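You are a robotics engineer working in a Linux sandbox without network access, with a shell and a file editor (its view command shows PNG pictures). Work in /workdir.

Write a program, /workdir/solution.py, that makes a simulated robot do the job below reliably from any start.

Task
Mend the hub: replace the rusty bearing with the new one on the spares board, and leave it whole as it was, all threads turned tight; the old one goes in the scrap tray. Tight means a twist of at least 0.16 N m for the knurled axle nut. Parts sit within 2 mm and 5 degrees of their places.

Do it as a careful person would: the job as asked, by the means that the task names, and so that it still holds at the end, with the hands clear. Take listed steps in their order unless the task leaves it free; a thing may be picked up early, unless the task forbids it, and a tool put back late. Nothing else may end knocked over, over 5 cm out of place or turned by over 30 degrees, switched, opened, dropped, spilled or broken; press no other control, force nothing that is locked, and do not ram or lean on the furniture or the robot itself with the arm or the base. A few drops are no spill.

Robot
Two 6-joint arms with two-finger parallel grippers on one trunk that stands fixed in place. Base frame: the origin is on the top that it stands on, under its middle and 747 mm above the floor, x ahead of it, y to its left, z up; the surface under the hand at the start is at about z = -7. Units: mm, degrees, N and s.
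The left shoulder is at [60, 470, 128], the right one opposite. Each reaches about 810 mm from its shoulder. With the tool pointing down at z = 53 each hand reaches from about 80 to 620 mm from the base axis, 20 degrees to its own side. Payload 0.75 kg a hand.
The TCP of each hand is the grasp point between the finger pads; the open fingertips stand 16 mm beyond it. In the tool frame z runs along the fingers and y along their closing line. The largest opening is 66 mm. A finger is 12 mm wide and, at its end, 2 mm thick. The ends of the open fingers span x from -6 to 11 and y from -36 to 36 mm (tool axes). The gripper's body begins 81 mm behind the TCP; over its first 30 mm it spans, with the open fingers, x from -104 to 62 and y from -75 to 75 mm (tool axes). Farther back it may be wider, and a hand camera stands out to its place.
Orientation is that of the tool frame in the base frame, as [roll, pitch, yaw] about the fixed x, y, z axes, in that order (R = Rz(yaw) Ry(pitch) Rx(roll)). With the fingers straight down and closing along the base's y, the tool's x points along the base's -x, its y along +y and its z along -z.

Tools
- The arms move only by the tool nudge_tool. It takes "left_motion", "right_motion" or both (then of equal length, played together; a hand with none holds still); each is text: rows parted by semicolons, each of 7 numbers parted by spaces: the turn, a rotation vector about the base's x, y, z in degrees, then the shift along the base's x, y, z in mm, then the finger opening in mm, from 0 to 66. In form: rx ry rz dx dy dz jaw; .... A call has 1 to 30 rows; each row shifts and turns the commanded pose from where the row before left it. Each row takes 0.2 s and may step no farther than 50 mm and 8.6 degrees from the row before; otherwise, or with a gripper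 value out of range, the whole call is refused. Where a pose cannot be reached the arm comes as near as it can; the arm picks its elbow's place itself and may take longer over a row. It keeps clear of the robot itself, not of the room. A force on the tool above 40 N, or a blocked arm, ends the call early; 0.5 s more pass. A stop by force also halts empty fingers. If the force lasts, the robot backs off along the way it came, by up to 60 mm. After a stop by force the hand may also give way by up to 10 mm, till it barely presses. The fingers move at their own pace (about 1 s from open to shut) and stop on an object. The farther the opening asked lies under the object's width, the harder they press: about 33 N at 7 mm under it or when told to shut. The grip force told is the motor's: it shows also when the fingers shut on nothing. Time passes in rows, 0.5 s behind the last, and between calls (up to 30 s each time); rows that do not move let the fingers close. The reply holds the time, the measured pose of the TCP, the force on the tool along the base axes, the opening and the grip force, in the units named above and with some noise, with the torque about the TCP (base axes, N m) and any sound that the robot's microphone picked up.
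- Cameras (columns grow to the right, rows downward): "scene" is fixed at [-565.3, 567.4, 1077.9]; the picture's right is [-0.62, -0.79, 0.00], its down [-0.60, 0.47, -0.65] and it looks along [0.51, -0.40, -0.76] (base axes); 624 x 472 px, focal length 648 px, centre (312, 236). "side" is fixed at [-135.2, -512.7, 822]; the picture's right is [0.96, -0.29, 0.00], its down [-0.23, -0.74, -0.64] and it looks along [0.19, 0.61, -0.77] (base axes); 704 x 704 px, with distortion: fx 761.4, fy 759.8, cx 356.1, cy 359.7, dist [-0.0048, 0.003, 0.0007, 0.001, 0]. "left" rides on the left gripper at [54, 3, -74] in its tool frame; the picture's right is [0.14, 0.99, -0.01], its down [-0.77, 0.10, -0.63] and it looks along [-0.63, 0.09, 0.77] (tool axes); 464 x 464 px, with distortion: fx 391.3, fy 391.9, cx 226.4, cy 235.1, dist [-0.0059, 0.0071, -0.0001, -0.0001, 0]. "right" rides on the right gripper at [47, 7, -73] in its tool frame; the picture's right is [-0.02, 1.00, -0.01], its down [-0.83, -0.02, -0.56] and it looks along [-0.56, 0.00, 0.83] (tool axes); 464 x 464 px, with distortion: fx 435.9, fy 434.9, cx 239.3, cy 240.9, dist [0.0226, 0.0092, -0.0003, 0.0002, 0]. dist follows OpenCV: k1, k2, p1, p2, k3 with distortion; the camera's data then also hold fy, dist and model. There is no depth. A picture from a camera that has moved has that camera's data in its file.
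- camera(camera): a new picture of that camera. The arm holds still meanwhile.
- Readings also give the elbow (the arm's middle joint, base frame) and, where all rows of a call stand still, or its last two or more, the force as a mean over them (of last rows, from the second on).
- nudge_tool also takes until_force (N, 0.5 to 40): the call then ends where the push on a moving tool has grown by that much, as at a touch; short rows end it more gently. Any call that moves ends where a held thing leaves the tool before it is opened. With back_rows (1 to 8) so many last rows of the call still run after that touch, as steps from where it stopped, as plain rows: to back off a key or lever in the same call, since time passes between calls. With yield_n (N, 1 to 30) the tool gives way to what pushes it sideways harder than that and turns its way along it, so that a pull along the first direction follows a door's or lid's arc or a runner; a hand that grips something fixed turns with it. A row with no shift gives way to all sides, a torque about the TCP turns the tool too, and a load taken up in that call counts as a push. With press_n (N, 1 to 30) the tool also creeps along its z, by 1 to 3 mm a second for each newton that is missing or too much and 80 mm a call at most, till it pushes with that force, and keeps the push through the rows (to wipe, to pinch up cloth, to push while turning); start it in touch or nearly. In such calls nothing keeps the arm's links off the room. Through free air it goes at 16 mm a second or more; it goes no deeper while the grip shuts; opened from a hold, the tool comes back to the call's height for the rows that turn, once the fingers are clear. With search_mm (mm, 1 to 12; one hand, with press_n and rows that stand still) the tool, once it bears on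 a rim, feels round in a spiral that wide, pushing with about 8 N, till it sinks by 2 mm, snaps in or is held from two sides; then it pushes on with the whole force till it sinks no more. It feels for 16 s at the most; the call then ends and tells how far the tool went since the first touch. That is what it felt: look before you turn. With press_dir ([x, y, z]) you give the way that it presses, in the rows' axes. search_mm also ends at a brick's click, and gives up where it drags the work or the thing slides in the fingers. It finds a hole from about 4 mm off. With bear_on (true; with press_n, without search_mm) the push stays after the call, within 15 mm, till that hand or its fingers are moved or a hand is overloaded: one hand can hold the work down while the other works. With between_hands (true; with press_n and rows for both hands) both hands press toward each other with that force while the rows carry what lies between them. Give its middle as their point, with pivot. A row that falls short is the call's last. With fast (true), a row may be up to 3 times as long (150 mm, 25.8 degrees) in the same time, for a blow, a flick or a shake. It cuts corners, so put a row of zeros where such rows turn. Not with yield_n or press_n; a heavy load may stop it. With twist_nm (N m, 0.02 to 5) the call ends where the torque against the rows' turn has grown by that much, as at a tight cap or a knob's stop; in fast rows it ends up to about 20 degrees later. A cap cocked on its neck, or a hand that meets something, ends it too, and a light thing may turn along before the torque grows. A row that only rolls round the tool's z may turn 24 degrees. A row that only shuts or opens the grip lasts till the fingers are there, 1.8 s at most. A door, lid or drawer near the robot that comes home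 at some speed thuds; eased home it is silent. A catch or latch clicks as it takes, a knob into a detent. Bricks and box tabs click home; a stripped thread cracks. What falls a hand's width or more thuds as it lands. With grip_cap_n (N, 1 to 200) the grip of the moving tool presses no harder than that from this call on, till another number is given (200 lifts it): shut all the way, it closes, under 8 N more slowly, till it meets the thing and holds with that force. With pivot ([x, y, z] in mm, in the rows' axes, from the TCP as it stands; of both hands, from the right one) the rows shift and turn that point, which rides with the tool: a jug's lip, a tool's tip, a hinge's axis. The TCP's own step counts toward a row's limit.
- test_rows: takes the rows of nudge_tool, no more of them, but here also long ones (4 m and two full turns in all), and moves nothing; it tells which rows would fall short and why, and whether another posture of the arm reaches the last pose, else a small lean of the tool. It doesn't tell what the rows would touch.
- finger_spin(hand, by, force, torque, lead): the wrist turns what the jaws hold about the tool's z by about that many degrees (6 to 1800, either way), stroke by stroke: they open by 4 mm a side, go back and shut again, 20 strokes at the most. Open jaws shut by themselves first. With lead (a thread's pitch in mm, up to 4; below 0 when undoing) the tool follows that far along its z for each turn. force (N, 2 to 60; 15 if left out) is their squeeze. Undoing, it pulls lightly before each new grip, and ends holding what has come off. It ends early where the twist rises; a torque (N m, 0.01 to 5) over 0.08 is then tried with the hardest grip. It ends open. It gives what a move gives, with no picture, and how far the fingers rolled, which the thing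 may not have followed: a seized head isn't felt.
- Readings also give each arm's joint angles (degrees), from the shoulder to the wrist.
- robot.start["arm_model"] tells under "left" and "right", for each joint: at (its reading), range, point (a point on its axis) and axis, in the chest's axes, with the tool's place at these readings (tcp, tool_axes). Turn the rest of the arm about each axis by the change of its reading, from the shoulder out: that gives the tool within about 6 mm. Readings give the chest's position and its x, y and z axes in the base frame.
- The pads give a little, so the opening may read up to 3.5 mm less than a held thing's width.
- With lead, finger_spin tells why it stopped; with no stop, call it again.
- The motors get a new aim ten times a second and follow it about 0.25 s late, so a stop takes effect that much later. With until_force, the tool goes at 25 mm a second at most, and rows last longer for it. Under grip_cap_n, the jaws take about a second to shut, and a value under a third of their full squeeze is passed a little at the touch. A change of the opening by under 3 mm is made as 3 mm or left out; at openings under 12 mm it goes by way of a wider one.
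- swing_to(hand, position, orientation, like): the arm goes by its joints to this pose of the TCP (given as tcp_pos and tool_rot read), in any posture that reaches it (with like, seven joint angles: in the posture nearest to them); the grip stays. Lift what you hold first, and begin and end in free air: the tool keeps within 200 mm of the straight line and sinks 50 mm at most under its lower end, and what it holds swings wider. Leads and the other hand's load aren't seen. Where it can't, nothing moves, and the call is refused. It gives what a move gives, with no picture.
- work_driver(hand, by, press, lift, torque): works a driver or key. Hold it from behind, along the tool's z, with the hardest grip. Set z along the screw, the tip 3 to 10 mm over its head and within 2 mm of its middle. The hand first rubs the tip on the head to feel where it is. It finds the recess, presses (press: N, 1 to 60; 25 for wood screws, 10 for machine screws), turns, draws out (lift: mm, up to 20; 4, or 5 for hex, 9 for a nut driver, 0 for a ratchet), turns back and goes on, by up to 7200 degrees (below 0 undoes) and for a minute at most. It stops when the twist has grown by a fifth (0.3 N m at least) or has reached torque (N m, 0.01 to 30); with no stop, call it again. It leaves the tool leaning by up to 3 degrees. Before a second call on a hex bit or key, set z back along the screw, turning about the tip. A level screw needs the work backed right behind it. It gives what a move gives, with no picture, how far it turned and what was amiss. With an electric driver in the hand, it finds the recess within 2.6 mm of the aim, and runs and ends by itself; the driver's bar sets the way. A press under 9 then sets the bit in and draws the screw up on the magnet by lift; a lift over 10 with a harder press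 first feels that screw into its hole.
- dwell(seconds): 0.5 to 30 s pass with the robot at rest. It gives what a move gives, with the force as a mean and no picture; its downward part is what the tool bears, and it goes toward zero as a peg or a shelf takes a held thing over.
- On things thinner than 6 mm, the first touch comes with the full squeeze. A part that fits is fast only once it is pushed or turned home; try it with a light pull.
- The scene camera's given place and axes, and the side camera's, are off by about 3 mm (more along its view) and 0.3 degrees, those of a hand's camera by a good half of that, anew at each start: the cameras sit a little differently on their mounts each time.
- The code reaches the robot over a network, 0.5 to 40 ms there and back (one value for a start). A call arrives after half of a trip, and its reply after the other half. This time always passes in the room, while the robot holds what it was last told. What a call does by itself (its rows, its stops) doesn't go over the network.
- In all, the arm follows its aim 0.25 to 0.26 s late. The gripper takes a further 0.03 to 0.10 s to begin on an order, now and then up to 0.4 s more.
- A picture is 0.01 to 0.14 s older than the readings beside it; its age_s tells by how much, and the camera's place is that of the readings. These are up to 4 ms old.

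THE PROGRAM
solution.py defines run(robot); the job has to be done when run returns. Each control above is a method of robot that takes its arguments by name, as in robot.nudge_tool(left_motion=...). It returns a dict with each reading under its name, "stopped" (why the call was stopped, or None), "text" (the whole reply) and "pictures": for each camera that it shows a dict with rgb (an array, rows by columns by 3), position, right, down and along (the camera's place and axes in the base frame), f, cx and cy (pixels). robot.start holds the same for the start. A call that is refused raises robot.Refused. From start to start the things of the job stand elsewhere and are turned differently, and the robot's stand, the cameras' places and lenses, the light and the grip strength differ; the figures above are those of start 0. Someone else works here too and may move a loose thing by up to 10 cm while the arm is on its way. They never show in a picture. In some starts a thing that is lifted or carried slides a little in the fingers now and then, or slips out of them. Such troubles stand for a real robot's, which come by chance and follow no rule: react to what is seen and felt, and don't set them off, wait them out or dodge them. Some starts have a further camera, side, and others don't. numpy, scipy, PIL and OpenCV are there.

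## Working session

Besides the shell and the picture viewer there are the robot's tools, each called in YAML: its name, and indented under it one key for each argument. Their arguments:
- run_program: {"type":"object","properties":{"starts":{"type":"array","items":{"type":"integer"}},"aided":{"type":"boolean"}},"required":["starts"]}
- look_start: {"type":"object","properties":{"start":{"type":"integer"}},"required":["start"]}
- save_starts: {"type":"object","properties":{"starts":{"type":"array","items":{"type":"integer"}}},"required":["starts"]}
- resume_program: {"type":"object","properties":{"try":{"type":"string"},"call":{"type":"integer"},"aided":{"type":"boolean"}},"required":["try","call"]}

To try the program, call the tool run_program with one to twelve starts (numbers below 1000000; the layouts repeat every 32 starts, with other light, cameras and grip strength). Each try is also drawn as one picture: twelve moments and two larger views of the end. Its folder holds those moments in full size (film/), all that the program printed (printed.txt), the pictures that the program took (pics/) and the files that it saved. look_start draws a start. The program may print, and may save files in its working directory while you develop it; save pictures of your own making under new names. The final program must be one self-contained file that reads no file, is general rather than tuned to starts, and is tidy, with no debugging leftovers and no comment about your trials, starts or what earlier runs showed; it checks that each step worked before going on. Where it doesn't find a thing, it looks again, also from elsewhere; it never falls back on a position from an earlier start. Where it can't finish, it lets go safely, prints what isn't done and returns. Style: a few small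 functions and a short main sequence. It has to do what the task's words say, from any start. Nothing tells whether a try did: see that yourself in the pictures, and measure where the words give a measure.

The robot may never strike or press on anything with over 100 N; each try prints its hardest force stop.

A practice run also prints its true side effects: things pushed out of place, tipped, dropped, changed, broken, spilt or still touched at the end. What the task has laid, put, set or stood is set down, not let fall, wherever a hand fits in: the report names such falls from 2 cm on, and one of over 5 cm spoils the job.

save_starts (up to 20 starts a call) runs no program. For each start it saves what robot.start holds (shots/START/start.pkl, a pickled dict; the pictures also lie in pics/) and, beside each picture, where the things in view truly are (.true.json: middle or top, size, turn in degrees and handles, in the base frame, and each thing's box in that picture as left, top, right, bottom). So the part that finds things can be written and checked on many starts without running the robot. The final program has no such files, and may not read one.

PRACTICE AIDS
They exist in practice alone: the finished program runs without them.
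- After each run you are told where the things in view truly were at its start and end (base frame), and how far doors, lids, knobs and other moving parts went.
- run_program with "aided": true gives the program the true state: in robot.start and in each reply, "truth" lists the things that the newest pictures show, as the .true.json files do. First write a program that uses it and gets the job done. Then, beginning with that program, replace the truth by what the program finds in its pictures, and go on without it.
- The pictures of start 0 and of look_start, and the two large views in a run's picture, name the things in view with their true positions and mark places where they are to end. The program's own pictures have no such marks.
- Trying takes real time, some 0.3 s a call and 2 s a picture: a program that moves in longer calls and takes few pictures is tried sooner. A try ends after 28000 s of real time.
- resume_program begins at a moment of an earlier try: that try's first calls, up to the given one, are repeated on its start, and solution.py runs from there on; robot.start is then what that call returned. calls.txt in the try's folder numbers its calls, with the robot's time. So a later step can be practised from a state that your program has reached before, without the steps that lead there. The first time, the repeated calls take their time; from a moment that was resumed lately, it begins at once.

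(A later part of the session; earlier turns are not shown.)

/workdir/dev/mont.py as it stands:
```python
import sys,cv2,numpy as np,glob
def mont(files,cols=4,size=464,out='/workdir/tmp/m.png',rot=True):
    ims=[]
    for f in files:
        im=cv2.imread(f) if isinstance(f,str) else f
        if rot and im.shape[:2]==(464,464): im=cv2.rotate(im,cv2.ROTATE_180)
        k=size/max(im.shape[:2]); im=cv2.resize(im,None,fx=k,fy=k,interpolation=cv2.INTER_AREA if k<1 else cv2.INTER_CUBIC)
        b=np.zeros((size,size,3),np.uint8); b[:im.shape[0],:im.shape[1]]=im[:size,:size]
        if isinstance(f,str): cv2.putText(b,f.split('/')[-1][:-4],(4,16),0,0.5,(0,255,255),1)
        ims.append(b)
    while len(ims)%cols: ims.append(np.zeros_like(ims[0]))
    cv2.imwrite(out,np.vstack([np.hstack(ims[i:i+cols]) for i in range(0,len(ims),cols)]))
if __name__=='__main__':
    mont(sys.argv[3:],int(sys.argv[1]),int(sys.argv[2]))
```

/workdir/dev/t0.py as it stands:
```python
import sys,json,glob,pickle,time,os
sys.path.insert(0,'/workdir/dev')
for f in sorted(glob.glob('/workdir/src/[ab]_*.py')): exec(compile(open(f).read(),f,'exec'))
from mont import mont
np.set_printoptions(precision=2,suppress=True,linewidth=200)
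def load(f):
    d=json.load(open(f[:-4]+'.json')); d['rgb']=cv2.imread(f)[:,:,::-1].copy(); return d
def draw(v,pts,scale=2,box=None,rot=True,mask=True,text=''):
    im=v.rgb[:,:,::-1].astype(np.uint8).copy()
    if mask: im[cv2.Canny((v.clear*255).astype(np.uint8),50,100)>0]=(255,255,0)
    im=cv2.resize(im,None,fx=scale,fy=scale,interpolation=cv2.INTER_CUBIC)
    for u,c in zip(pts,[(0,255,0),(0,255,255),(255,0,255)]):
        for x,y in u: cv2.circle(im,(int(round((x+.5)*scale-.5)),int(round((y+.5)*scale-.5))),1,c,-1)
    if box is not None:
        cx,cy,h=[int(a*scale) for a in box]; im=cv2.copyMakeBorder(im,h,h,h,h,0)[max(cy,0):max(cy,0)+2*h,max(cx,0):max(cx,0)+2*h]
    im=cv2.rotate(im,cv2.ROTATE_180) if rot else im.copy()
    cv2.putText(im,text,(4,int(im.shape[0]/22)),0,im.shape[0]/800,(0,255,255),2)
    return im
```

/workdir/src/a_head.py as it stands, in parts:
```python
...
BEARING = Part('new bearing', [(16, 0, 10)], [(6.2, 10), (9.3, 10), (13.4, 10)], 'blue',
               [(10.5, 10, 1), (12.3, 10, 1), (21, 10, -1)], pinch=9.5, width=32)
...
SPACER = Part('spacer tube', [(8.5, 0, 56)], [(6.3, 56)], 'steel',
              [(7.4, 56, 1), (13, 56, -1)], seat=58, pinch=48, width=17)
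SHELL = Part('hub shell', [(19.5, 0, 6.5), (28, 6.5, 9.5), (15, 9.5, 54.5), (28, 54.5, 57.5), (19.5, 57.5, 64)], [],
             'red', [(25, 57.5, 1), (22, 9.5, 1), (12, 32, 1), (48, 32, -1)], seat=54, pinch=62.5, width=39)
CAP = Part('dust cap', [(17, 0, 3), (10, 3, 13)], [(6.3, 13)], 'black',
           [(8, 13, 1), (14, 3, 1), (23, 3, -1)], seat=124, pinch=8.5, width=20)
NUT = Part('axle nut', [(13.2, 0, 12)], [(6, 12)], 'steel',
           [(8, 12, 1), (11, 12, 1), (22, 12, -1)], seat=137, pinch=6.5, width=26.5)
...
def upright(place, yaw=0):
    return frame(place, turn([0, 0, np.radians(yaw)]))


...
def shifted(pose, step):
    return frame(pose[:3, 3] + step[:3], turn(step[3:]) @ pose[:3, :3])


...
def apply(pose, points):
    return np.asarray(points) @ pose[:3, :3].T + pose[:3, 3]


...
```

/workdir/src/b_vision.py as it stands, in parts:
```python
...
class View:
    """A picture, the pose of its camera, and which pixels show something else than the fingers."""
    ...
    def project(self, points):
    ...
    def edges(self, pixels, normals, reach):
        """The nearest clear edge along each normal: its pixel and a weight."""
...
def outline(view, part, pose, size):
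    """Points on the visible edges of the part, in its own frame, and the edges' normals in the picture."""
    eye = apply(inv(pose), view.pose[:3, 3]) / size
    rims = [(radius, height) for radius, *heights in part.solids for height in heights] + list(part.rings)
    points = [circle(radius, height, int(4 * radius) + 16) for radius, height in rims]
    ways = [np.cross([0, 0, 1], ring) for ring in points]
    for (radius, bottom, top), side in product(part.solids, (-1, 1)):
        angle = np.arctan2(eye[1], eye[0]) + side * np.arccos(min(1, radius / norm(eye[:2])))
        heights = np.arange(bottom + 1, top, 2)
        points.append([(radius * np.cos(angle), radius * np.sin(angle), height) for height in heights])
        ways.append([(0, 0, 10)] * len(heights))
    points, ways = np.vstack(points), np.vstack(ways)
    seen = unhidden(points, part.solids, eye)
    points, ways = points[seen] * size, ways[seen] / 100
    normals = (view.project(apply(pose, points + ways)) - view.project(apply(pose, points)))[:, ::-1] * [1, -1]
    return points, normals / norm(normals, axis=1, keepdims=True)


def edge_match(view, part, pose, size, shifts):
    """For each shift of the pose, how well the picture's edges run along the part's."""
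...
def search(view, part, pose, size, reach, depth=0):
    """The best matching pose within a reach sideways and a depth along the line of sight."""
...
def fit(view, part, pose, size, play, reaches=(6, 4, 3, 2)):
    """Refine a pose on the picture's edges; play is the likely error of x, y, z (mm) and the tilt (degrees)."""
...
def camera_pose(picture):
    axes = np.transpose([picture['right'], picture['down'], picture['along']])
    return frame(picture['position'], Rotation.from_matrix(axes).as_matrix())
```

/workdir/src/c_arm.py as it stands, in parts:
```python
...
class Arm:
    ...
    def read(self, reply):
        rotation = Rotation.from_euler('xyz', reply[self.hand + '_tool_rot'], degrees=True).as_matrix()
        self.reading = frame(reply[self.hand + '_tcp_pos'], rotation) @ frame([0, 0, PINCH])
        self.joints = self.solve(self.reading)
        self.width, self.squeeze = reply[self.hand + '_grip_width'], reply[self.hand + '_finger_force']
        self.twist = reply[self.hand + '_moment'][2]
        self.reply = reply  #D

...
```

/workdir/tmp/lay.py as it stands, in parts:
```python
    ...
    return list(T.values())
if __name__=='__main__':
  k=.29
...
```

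View /workdir/tmp/m1.png

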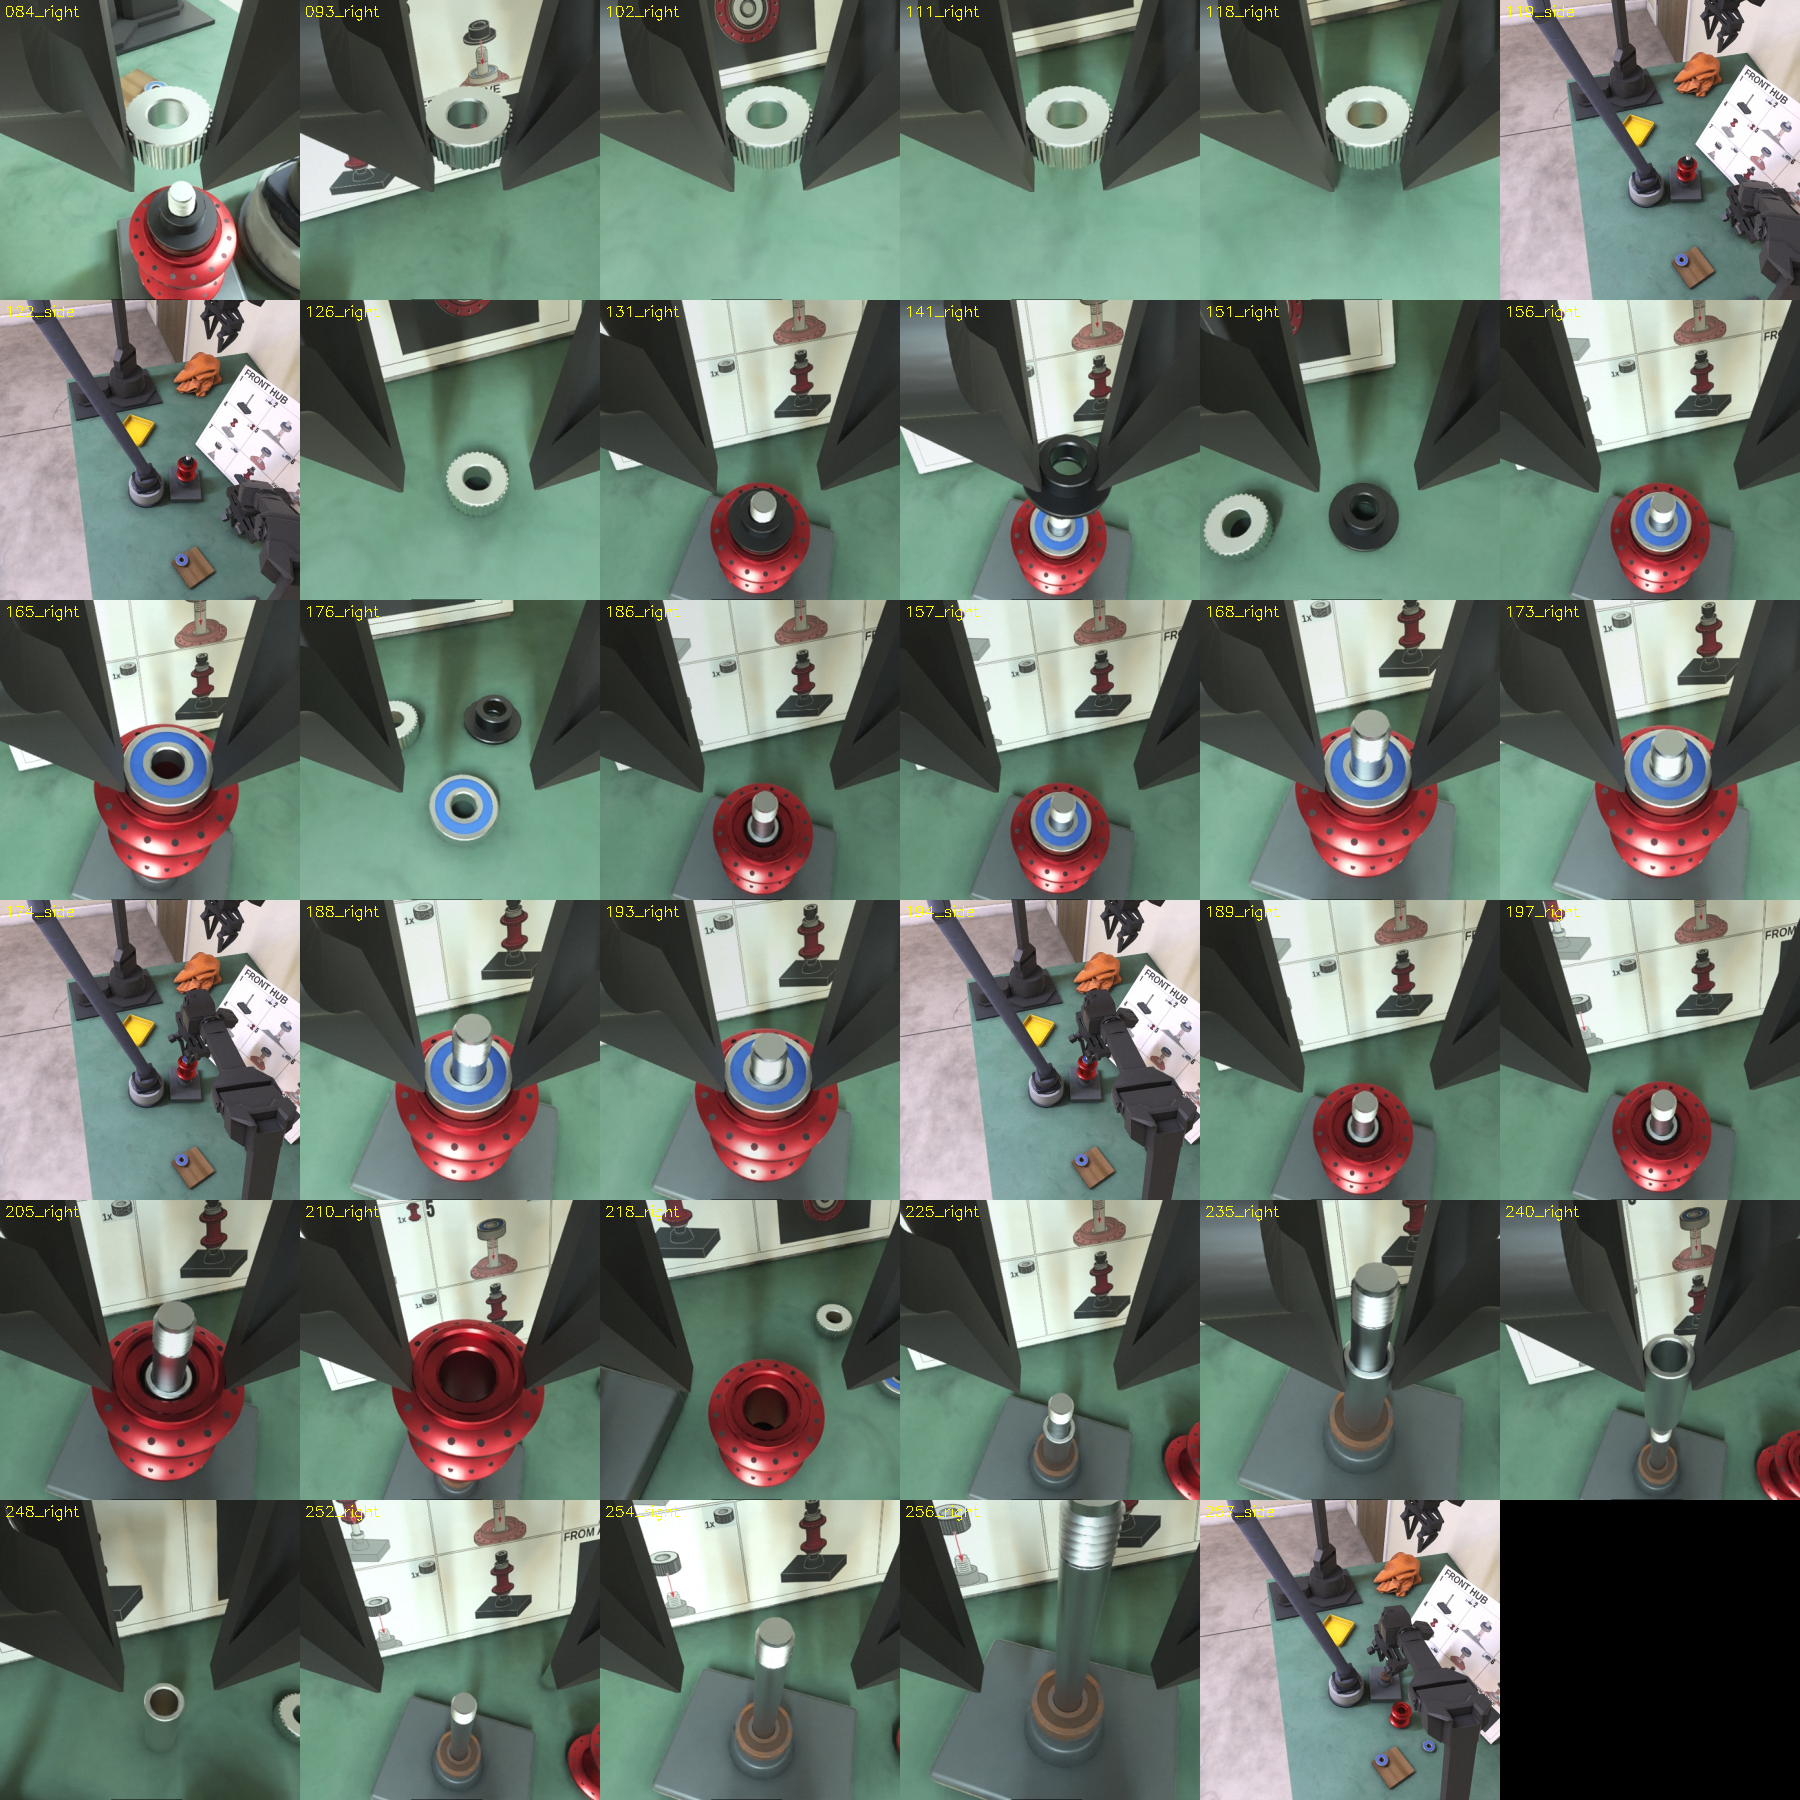

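View /workdir/tmp/m.png

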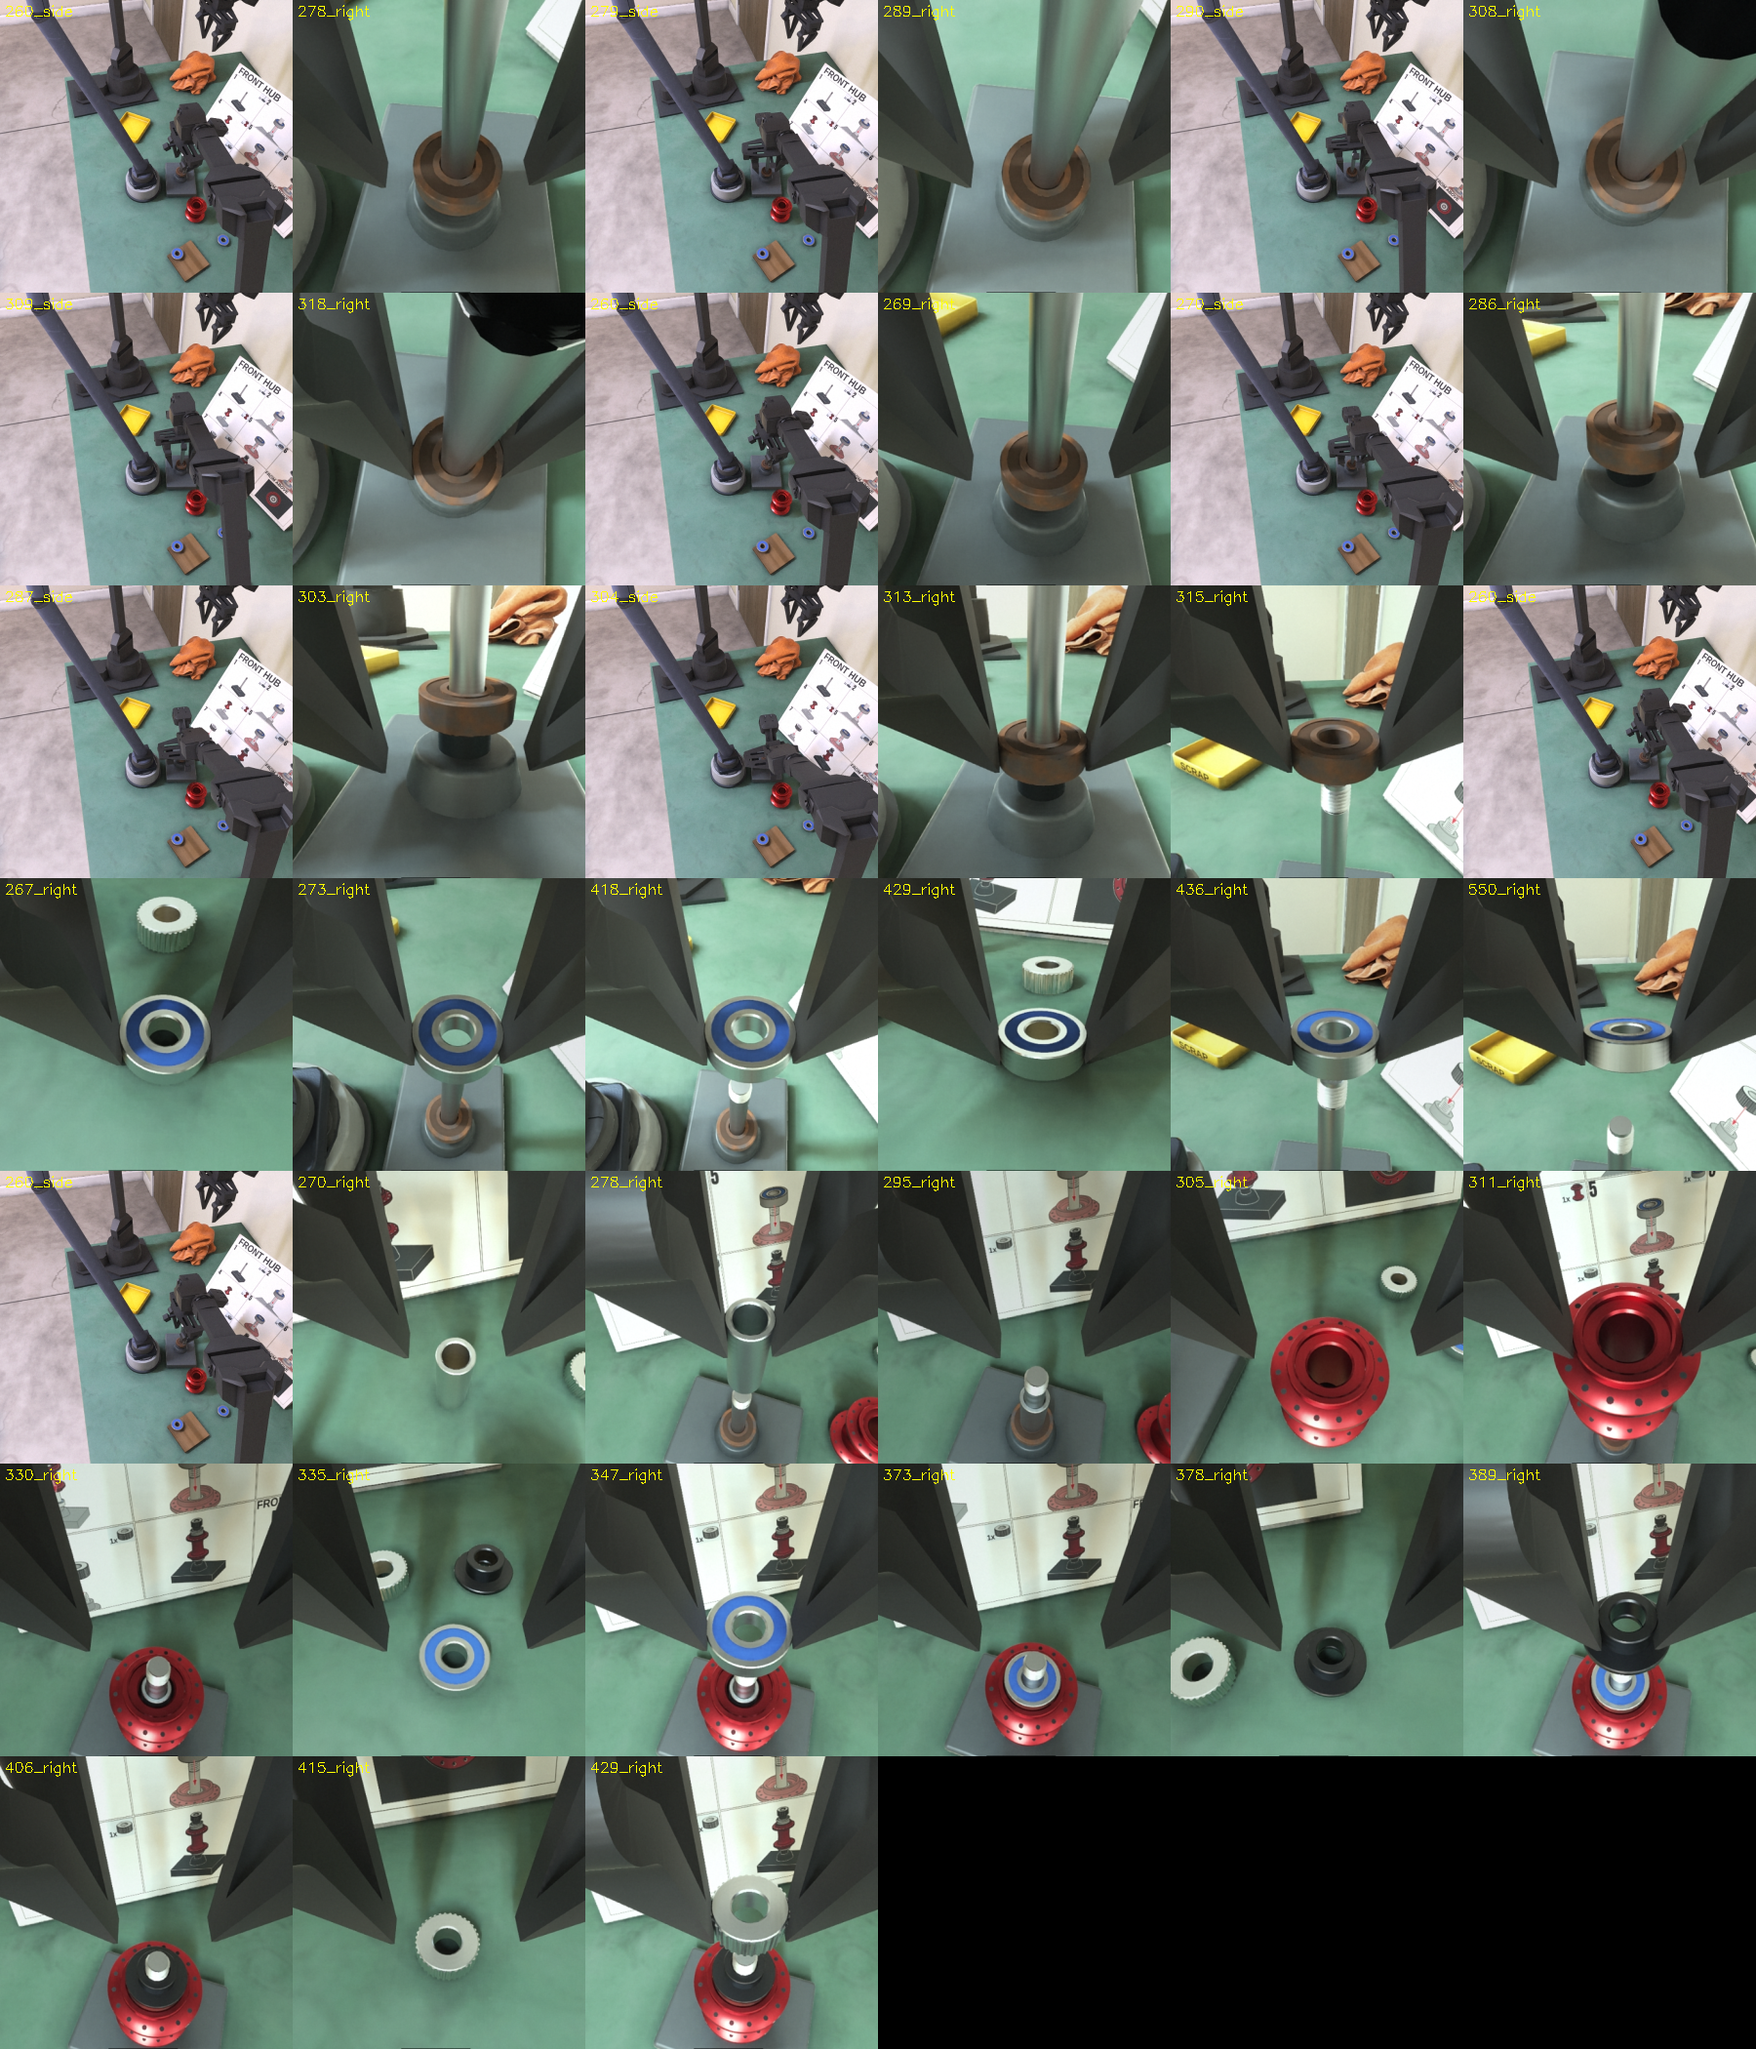

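```bash
cd /workdir && cat > dev/t5.py <<'EOF'
exec(open('/workdir/dev/t0.py').read())
def pic(run,n): return glob.glob('/workdir/runs/%03d_*/pics/%03d_right.png'%(run,n))[0]
S=0.989
def start(f,part,px,dist,size=S,depth=25):
    d=load(f); v=View(d,camera_pose(d))
    u=463-np.array(px)*464/300
    ray=v.pose[:3,:3]@np.array([(u[0]-d['cx'])/d['f'],(u[1]-d['cy'])/d['f'],1]); ray/=norm(ray)
    pose=upright(v.pose[:3,3]+ray*dist-[0,0,part.height*size])
    pose=search(v,replace(part,colour=''),pose,size,3,depth)
    pose=fit(v,part,pose,size,(10,10,10,6),(8,6,4,3,2,2))
    return v,pose
def joint(cases,make,p0,sig,show=True):
    p0=np.array(p0,float); sig=np.array(sig,float); p=p0.copy()
    vs=[start(pic(r,n),make(p),px,dist) for r,n,px,dist in cases]
    poses=[x[1] for x in vs]; vs=[x[0] for x in vs]
    for reach in (6,5,4,3,2,2,2):
        data=[]
        for v,pose in zip(vs,poses):
            part=make(p); pts,nr=outline(v,part,pose,S); found,w=v.edges(v.project(apply(pose,pts)),nr,reach)
            # derivative of points wrt params through ring identity
            def rims(pp):
                q=make(pp); return np.array([(r,h) for r,*hs in q.solids for h in hs]+list(q.rings))*S
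            R0=rims(p); rh=np.c_[norm(pts[:,:2],axis=1),pts[:,2]]
            dd=norm(rh[:,None]-R0,axis=2); idx=dd.argmin(1); on=dd.min(1)<1e-4
            idx[~on]=abs(rh[~on,None,0]-R0[:,0]).argmin(1)
            data.append((pts,nr,found,w,idx,on,rh))
        def res(x):
            pp=p+x[:len(p)]*sig; dR=rims(pp)-R0; out=[(pp-p0)/sig]
            for k,(v,pose,(pts,nr,found,w,idx,on,rh)) in enumerate(zip(vs,poses,data)):
                c=x[len(p)+5*k:len(p)+5*k+5]
                q=np.c_[pts[:,:2]*(1+dR[idx,0]/rh[:,0])[:,None],pts[:,2]+dR[idx,1]*on]
                a=((v.project(apply(shifted(pose,np.r_[c[:3],c[3:]/57,0]),q))-found)*nr).sum(1)*3/reach
                out.append(w*np.sign(a)*np.sqrt(np.log1p(a*a))/2)
            return np.concatenate(out)
        x=least_squares(res,np.zeros(len(p)+5*len(vs)),max_nfev=15).x
        poses=[shifted(pose,np.r_[c[:3],c[3:]/57,0]) for pose,c in zip(poses,x[len(p):].reshape(-1,5))]; p=p+x[:len(p)]*sig
    print(p)
    ims=[]
    for v,pose in zip(vs,poses):
        part=make(p); pts,_=outline(v,part,pose,S); u=v.project(apply(pose,pts)); c=(u.min(0)+u.max(0))/2; h=(u.max(0)-u.min(0)).max()*.6
        ims.append(draw(v,[u],4,(*c,h),text='%.2f %s'%(edge_match(v,part,pose,S,np.zeros((1,3)))[0],np.degrees(pose[:2,2]).round(1))))
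    return ims
if __name__=='__main__':
    ims=joint([(12,176,(163,205),150),(19,335,(162,195),150),(18,267,(168,152),100),(18,273,(168,152),100),(19,347,(168,165),100),(18,429,(168,155),100)],
        lambda p:replace(BEARING,solids=[(16,0,p[0])],rings=[(p[1],p[4]),(p[2],p[5]),(p[3],p[5])]),[10,6.2,9.3,13.4,10,10],[.5,1,1,1,.3,.3])
    ims+=joint([(10,102,(168,113),95),(10,93,(168,113),95),(12,126,(177,178),150),(19,415,(163,190),150),(19,429,(168,150),100),(12,151,(38,223),160)],
        lambda p:replace(NUT,solids=[(13.2,0,p[0])],rings=[(p[1],p[0])]),[12,6.2],[.5,1])
    mont(ims,4,450,rot=False)
EOF
ls runs/01[02]_start0/pics/*right.png; python3 dev/t5.py
```

```text
runs/010_start0/pics/084_right.png
runs/010_start0/pics/093_right.png
runs/010_start0/pics/102_right.png
runs/010_start0/pics/111_right.png
runs/010_start0/pics/118_right.png
runs/012_start0/pics/126_right.png
runs/012_start0/pics/131_right.png
runs/012_start0/pics/141_right.png
runs/012_start0/pics/151_right.png
runs/012_start0/pics/156_right.png
runs/012_start0/pics/165_right.png
runs/012_start0/pics/176_right.png
runs/012_start0/pics/186_right.png
[10.39  6.2   9.3  13.4  10.   10.  ]
[12.19  6.12]
```

View /workdir/tmp/m.png

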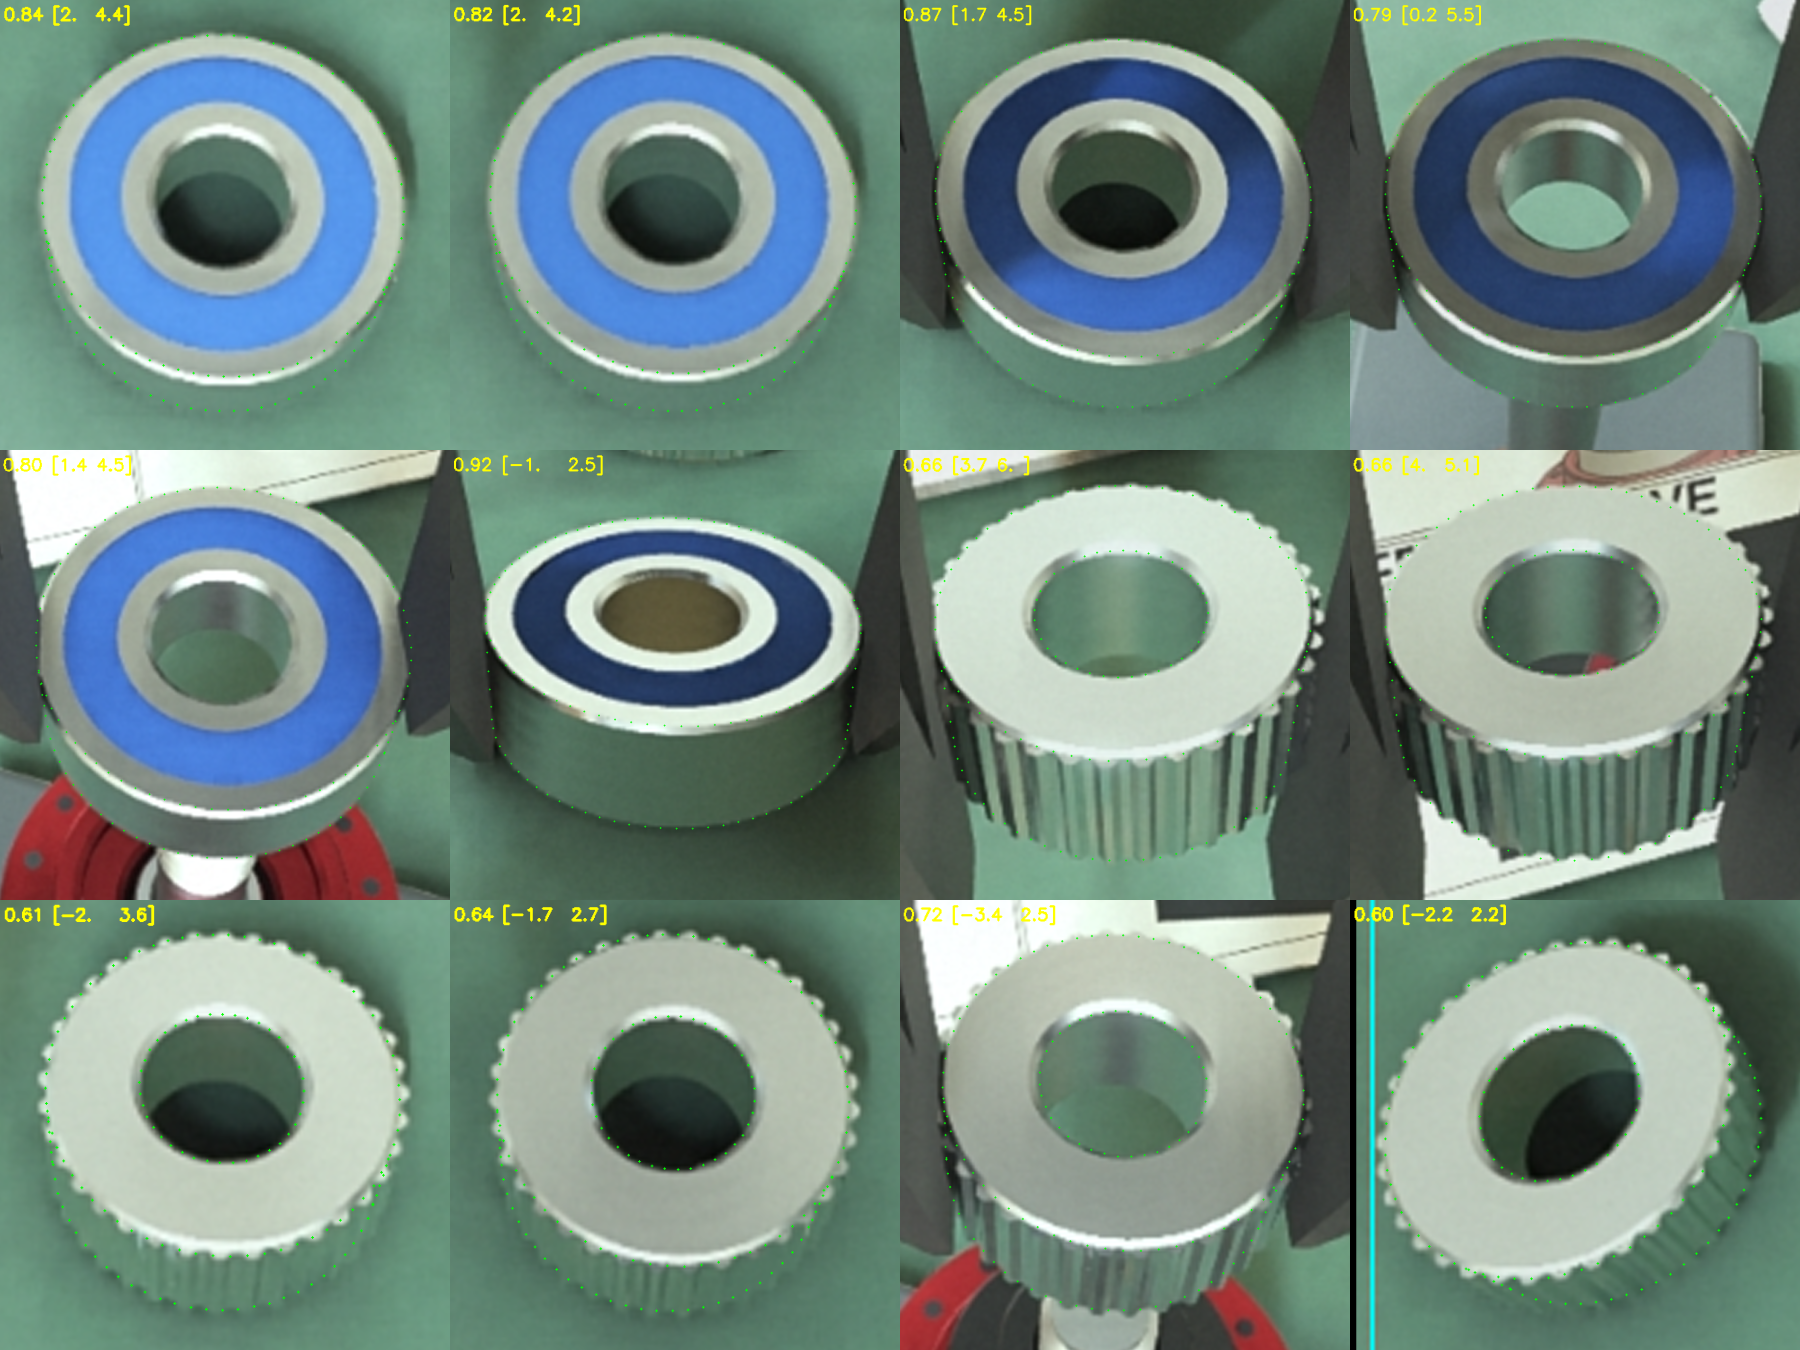

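```bash
cd /workdir && cat > dev/t6.py <<'EOF'
__name__='x'; exec(open('/workdir/dev/t5.py').read())
ims=joint([(12,176,(163,205),150),(19,335,(162,195),150),(18,267,(168,152),100),(18,273,(168,152),100),(19,347,(168,165),100),(18,429,(168,155),100)],
    lambda p:replace(BEARING,solids=[(16,p[0],p[1])],rings=[(p[2],p[1]),(p[3],10),(p[4],10)]),[.5,9.5,6.2,8.9,13.6],[.3,.2,1,1,1])[1:5]
ims+=joint([(10,102,(168,113),95),(10,93,(168,113),95),(12,126,(177,178),150),(19,415,(163,190),150),(19,429,(168,150),100),(12,151,(38,223),160)],
    lambda p:replace(NUT,solids=[(13.2,p[0],11.4)],rings=[(p[1],11.4)]),[.6,6.2],[.5,1])[1:5]
ims+=joint([(12,151,(163,210),150),(19,378,(163,190),150),(12,141,(168,160),100),(19,389,(168,160),100)],
    lambda p:replace(CAP,solids=[(17,p[0],p[1]),(p[2],p[1],12.6)],rings=[(p[3],12.6)]),[.4,3,10,6.3],[.5,1,1,1])
ims+=joint([(14,248,(163,202),150),(19,270,(163,190),150),(14,240,(168,155),100),(19,278,(168,152),100)],
    lambda p:replace(SPACER,solids=[(8.5,p[0],55.7)],rings=[(p[1],55.7)]),[.3,6.3],[.5,1])
ims+=joint([(14,218,(165,205),170),(19,305,(162,195),150),(14,210,(168,165),110),(19,311,(168,160),110)],
    lambda p:replace(SHELL,solids=[(p[0],0,64-p[2]),(28,64-p[2],64-p[1]),(p[3],64-p[1],p[1]),(28,p[1],p[2]),(p[0],p[2],63.7)],rings=[(p[4],63.7)]),[19.5,54.5,57.5,15,16.3],[1,1,1,1,1])
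mont(ims,4,400,rot=False)
EOF
sed -i 's/,1,c,-1)$/,1+(scale>2),c,-1)/' dev/t0.py; python3 dev/t6.py
```

```text
[ 0.2   9.44  5.95  8.88 13.43]
[0.12 6.04]
[ 0.25  3.42 10.35  6.33]
[0.27 5.97]Traceback (most recent call last):
  File "/workdir/dev/t6.py", line 10, in <module>
    ims+=joint([(14,218,(165,205),170),(19,305,(162,195),150),(14,210,(168,165),110),(19,311,(168,160),110)],
         ~~~~~^^^^^^^^^^^^^^^^^^^^^^^^^^^^^^^^^^^^^^^^^^^^^^^^^^^^^^^^^^^^^^^^^^^^^^^^^^^^^^^^^^^^^^^^^^^^^^^
        lambda p:replace(SHELL,solids=[(p[0],0,64-p[2]),(28,64-p[2],64-p[1]),(p[3],64-p[1],p[1]),(28,p[1],p[2]),(p[0],p[2],63.7)],rings=[(p[4],63.7)]),[19.5,54.5,57.5,15,16.3],[1,1,1,1,1])
        ^^^^^^^^^^^^^^^^^^^^^^^^^^^^^^^^^^^^^^^^^^^^^^^^^^^^^^^^^^^^^^^^^^^^^^^^^^^^^^^^^^^^^^^^^^^^^^^^^^^^^^^^^^^^^^^^^^^^^^^^^^^^^^^^^^^^^^^^^^^^^^^^^^^^^^^^^^^^^^^^^^^^^^^^^^^^^^^^^^^^
  File "<string>", line 19, in joint
  File "/workdir/src/b_vision.py", line 94, in outline
    points, ways = np.vstack(points), np.vstack(ways)
                   ~~~~~~~~~^^^^^^^^
    return _nx.concatenate(arrs, 0, dtype=dtype, casting=casting)
           ~~~~~~~~~~~~~~~^^^^^^^^^^^^^^^^^^^^^^^^^^^^^^^^^^^^^^^
ValueError: all the input array dimensions except for the concatenation axis must match exactly, but along dimension 1, the array at index 0 has size 3 and the array at index 13 has size 0
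```

View /workdir/tmp/m.png

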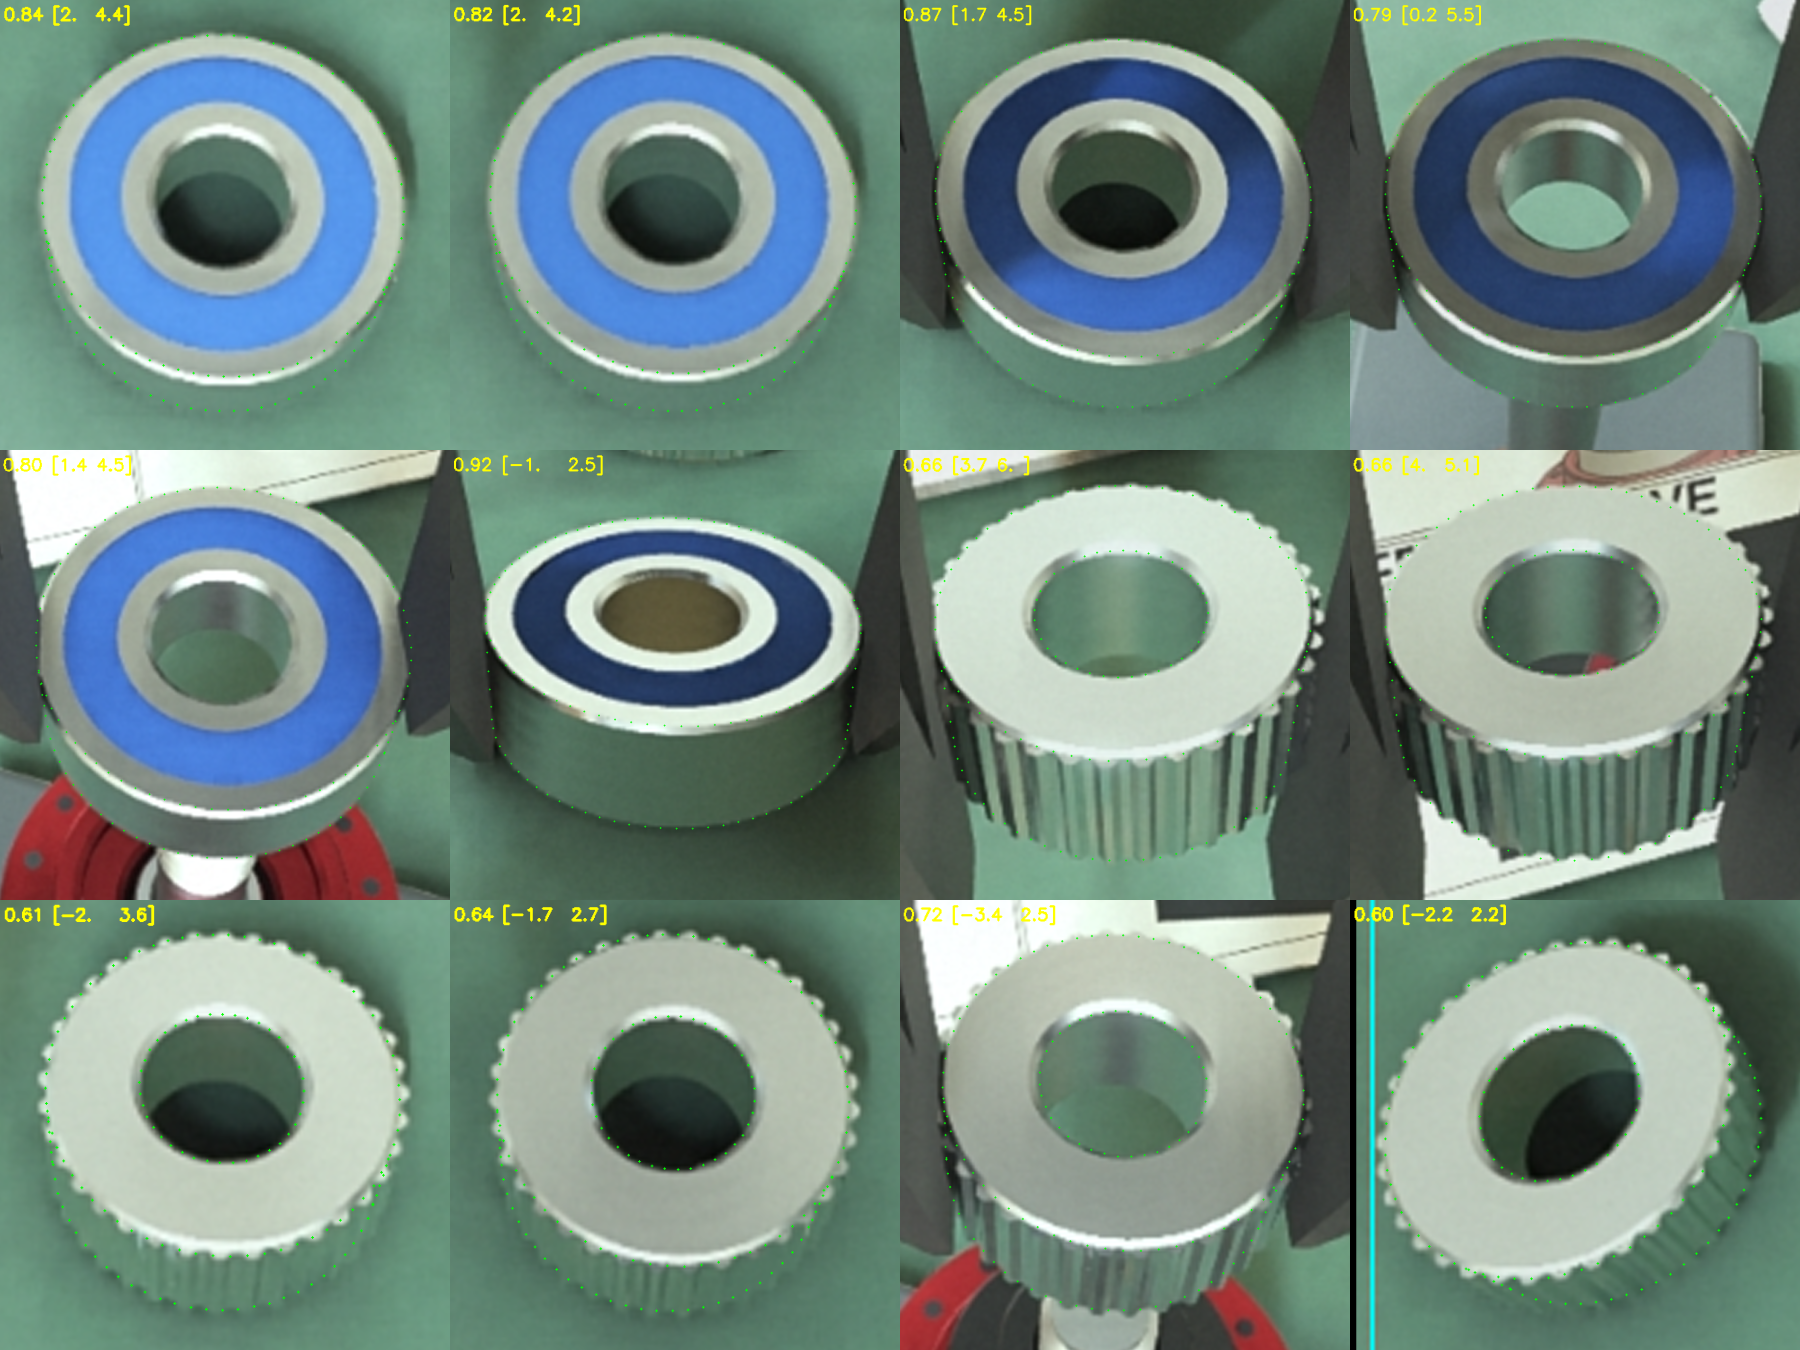

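```bash
cd /workdir && sed -i 's/heights = np.arange(bottom + 1, top, 2)/heights = np.arange(bottom + 0.1, top, 2)/' src/b_vision.py && sed -i 's/mont(ims,4,400/mont(ims,4,330/; s/\[19.5,54.5,57.5,15,16.3\],\[1,1,1,1,1\]/[19.5,54.5,57.5,15,16.3],[1,.3,.3,1,1]/' dev/t6.py && python3 dev/t6.py || rm tmp/m.png
```

```text
[ 0.2   9.44  5.95  8.88 13.43]
[0.3  6.03]
[ 0.24  3.43 10.36  6.34]
[0.27 5.95]
[19.54 53.86 56.77 15.   16.15]
```

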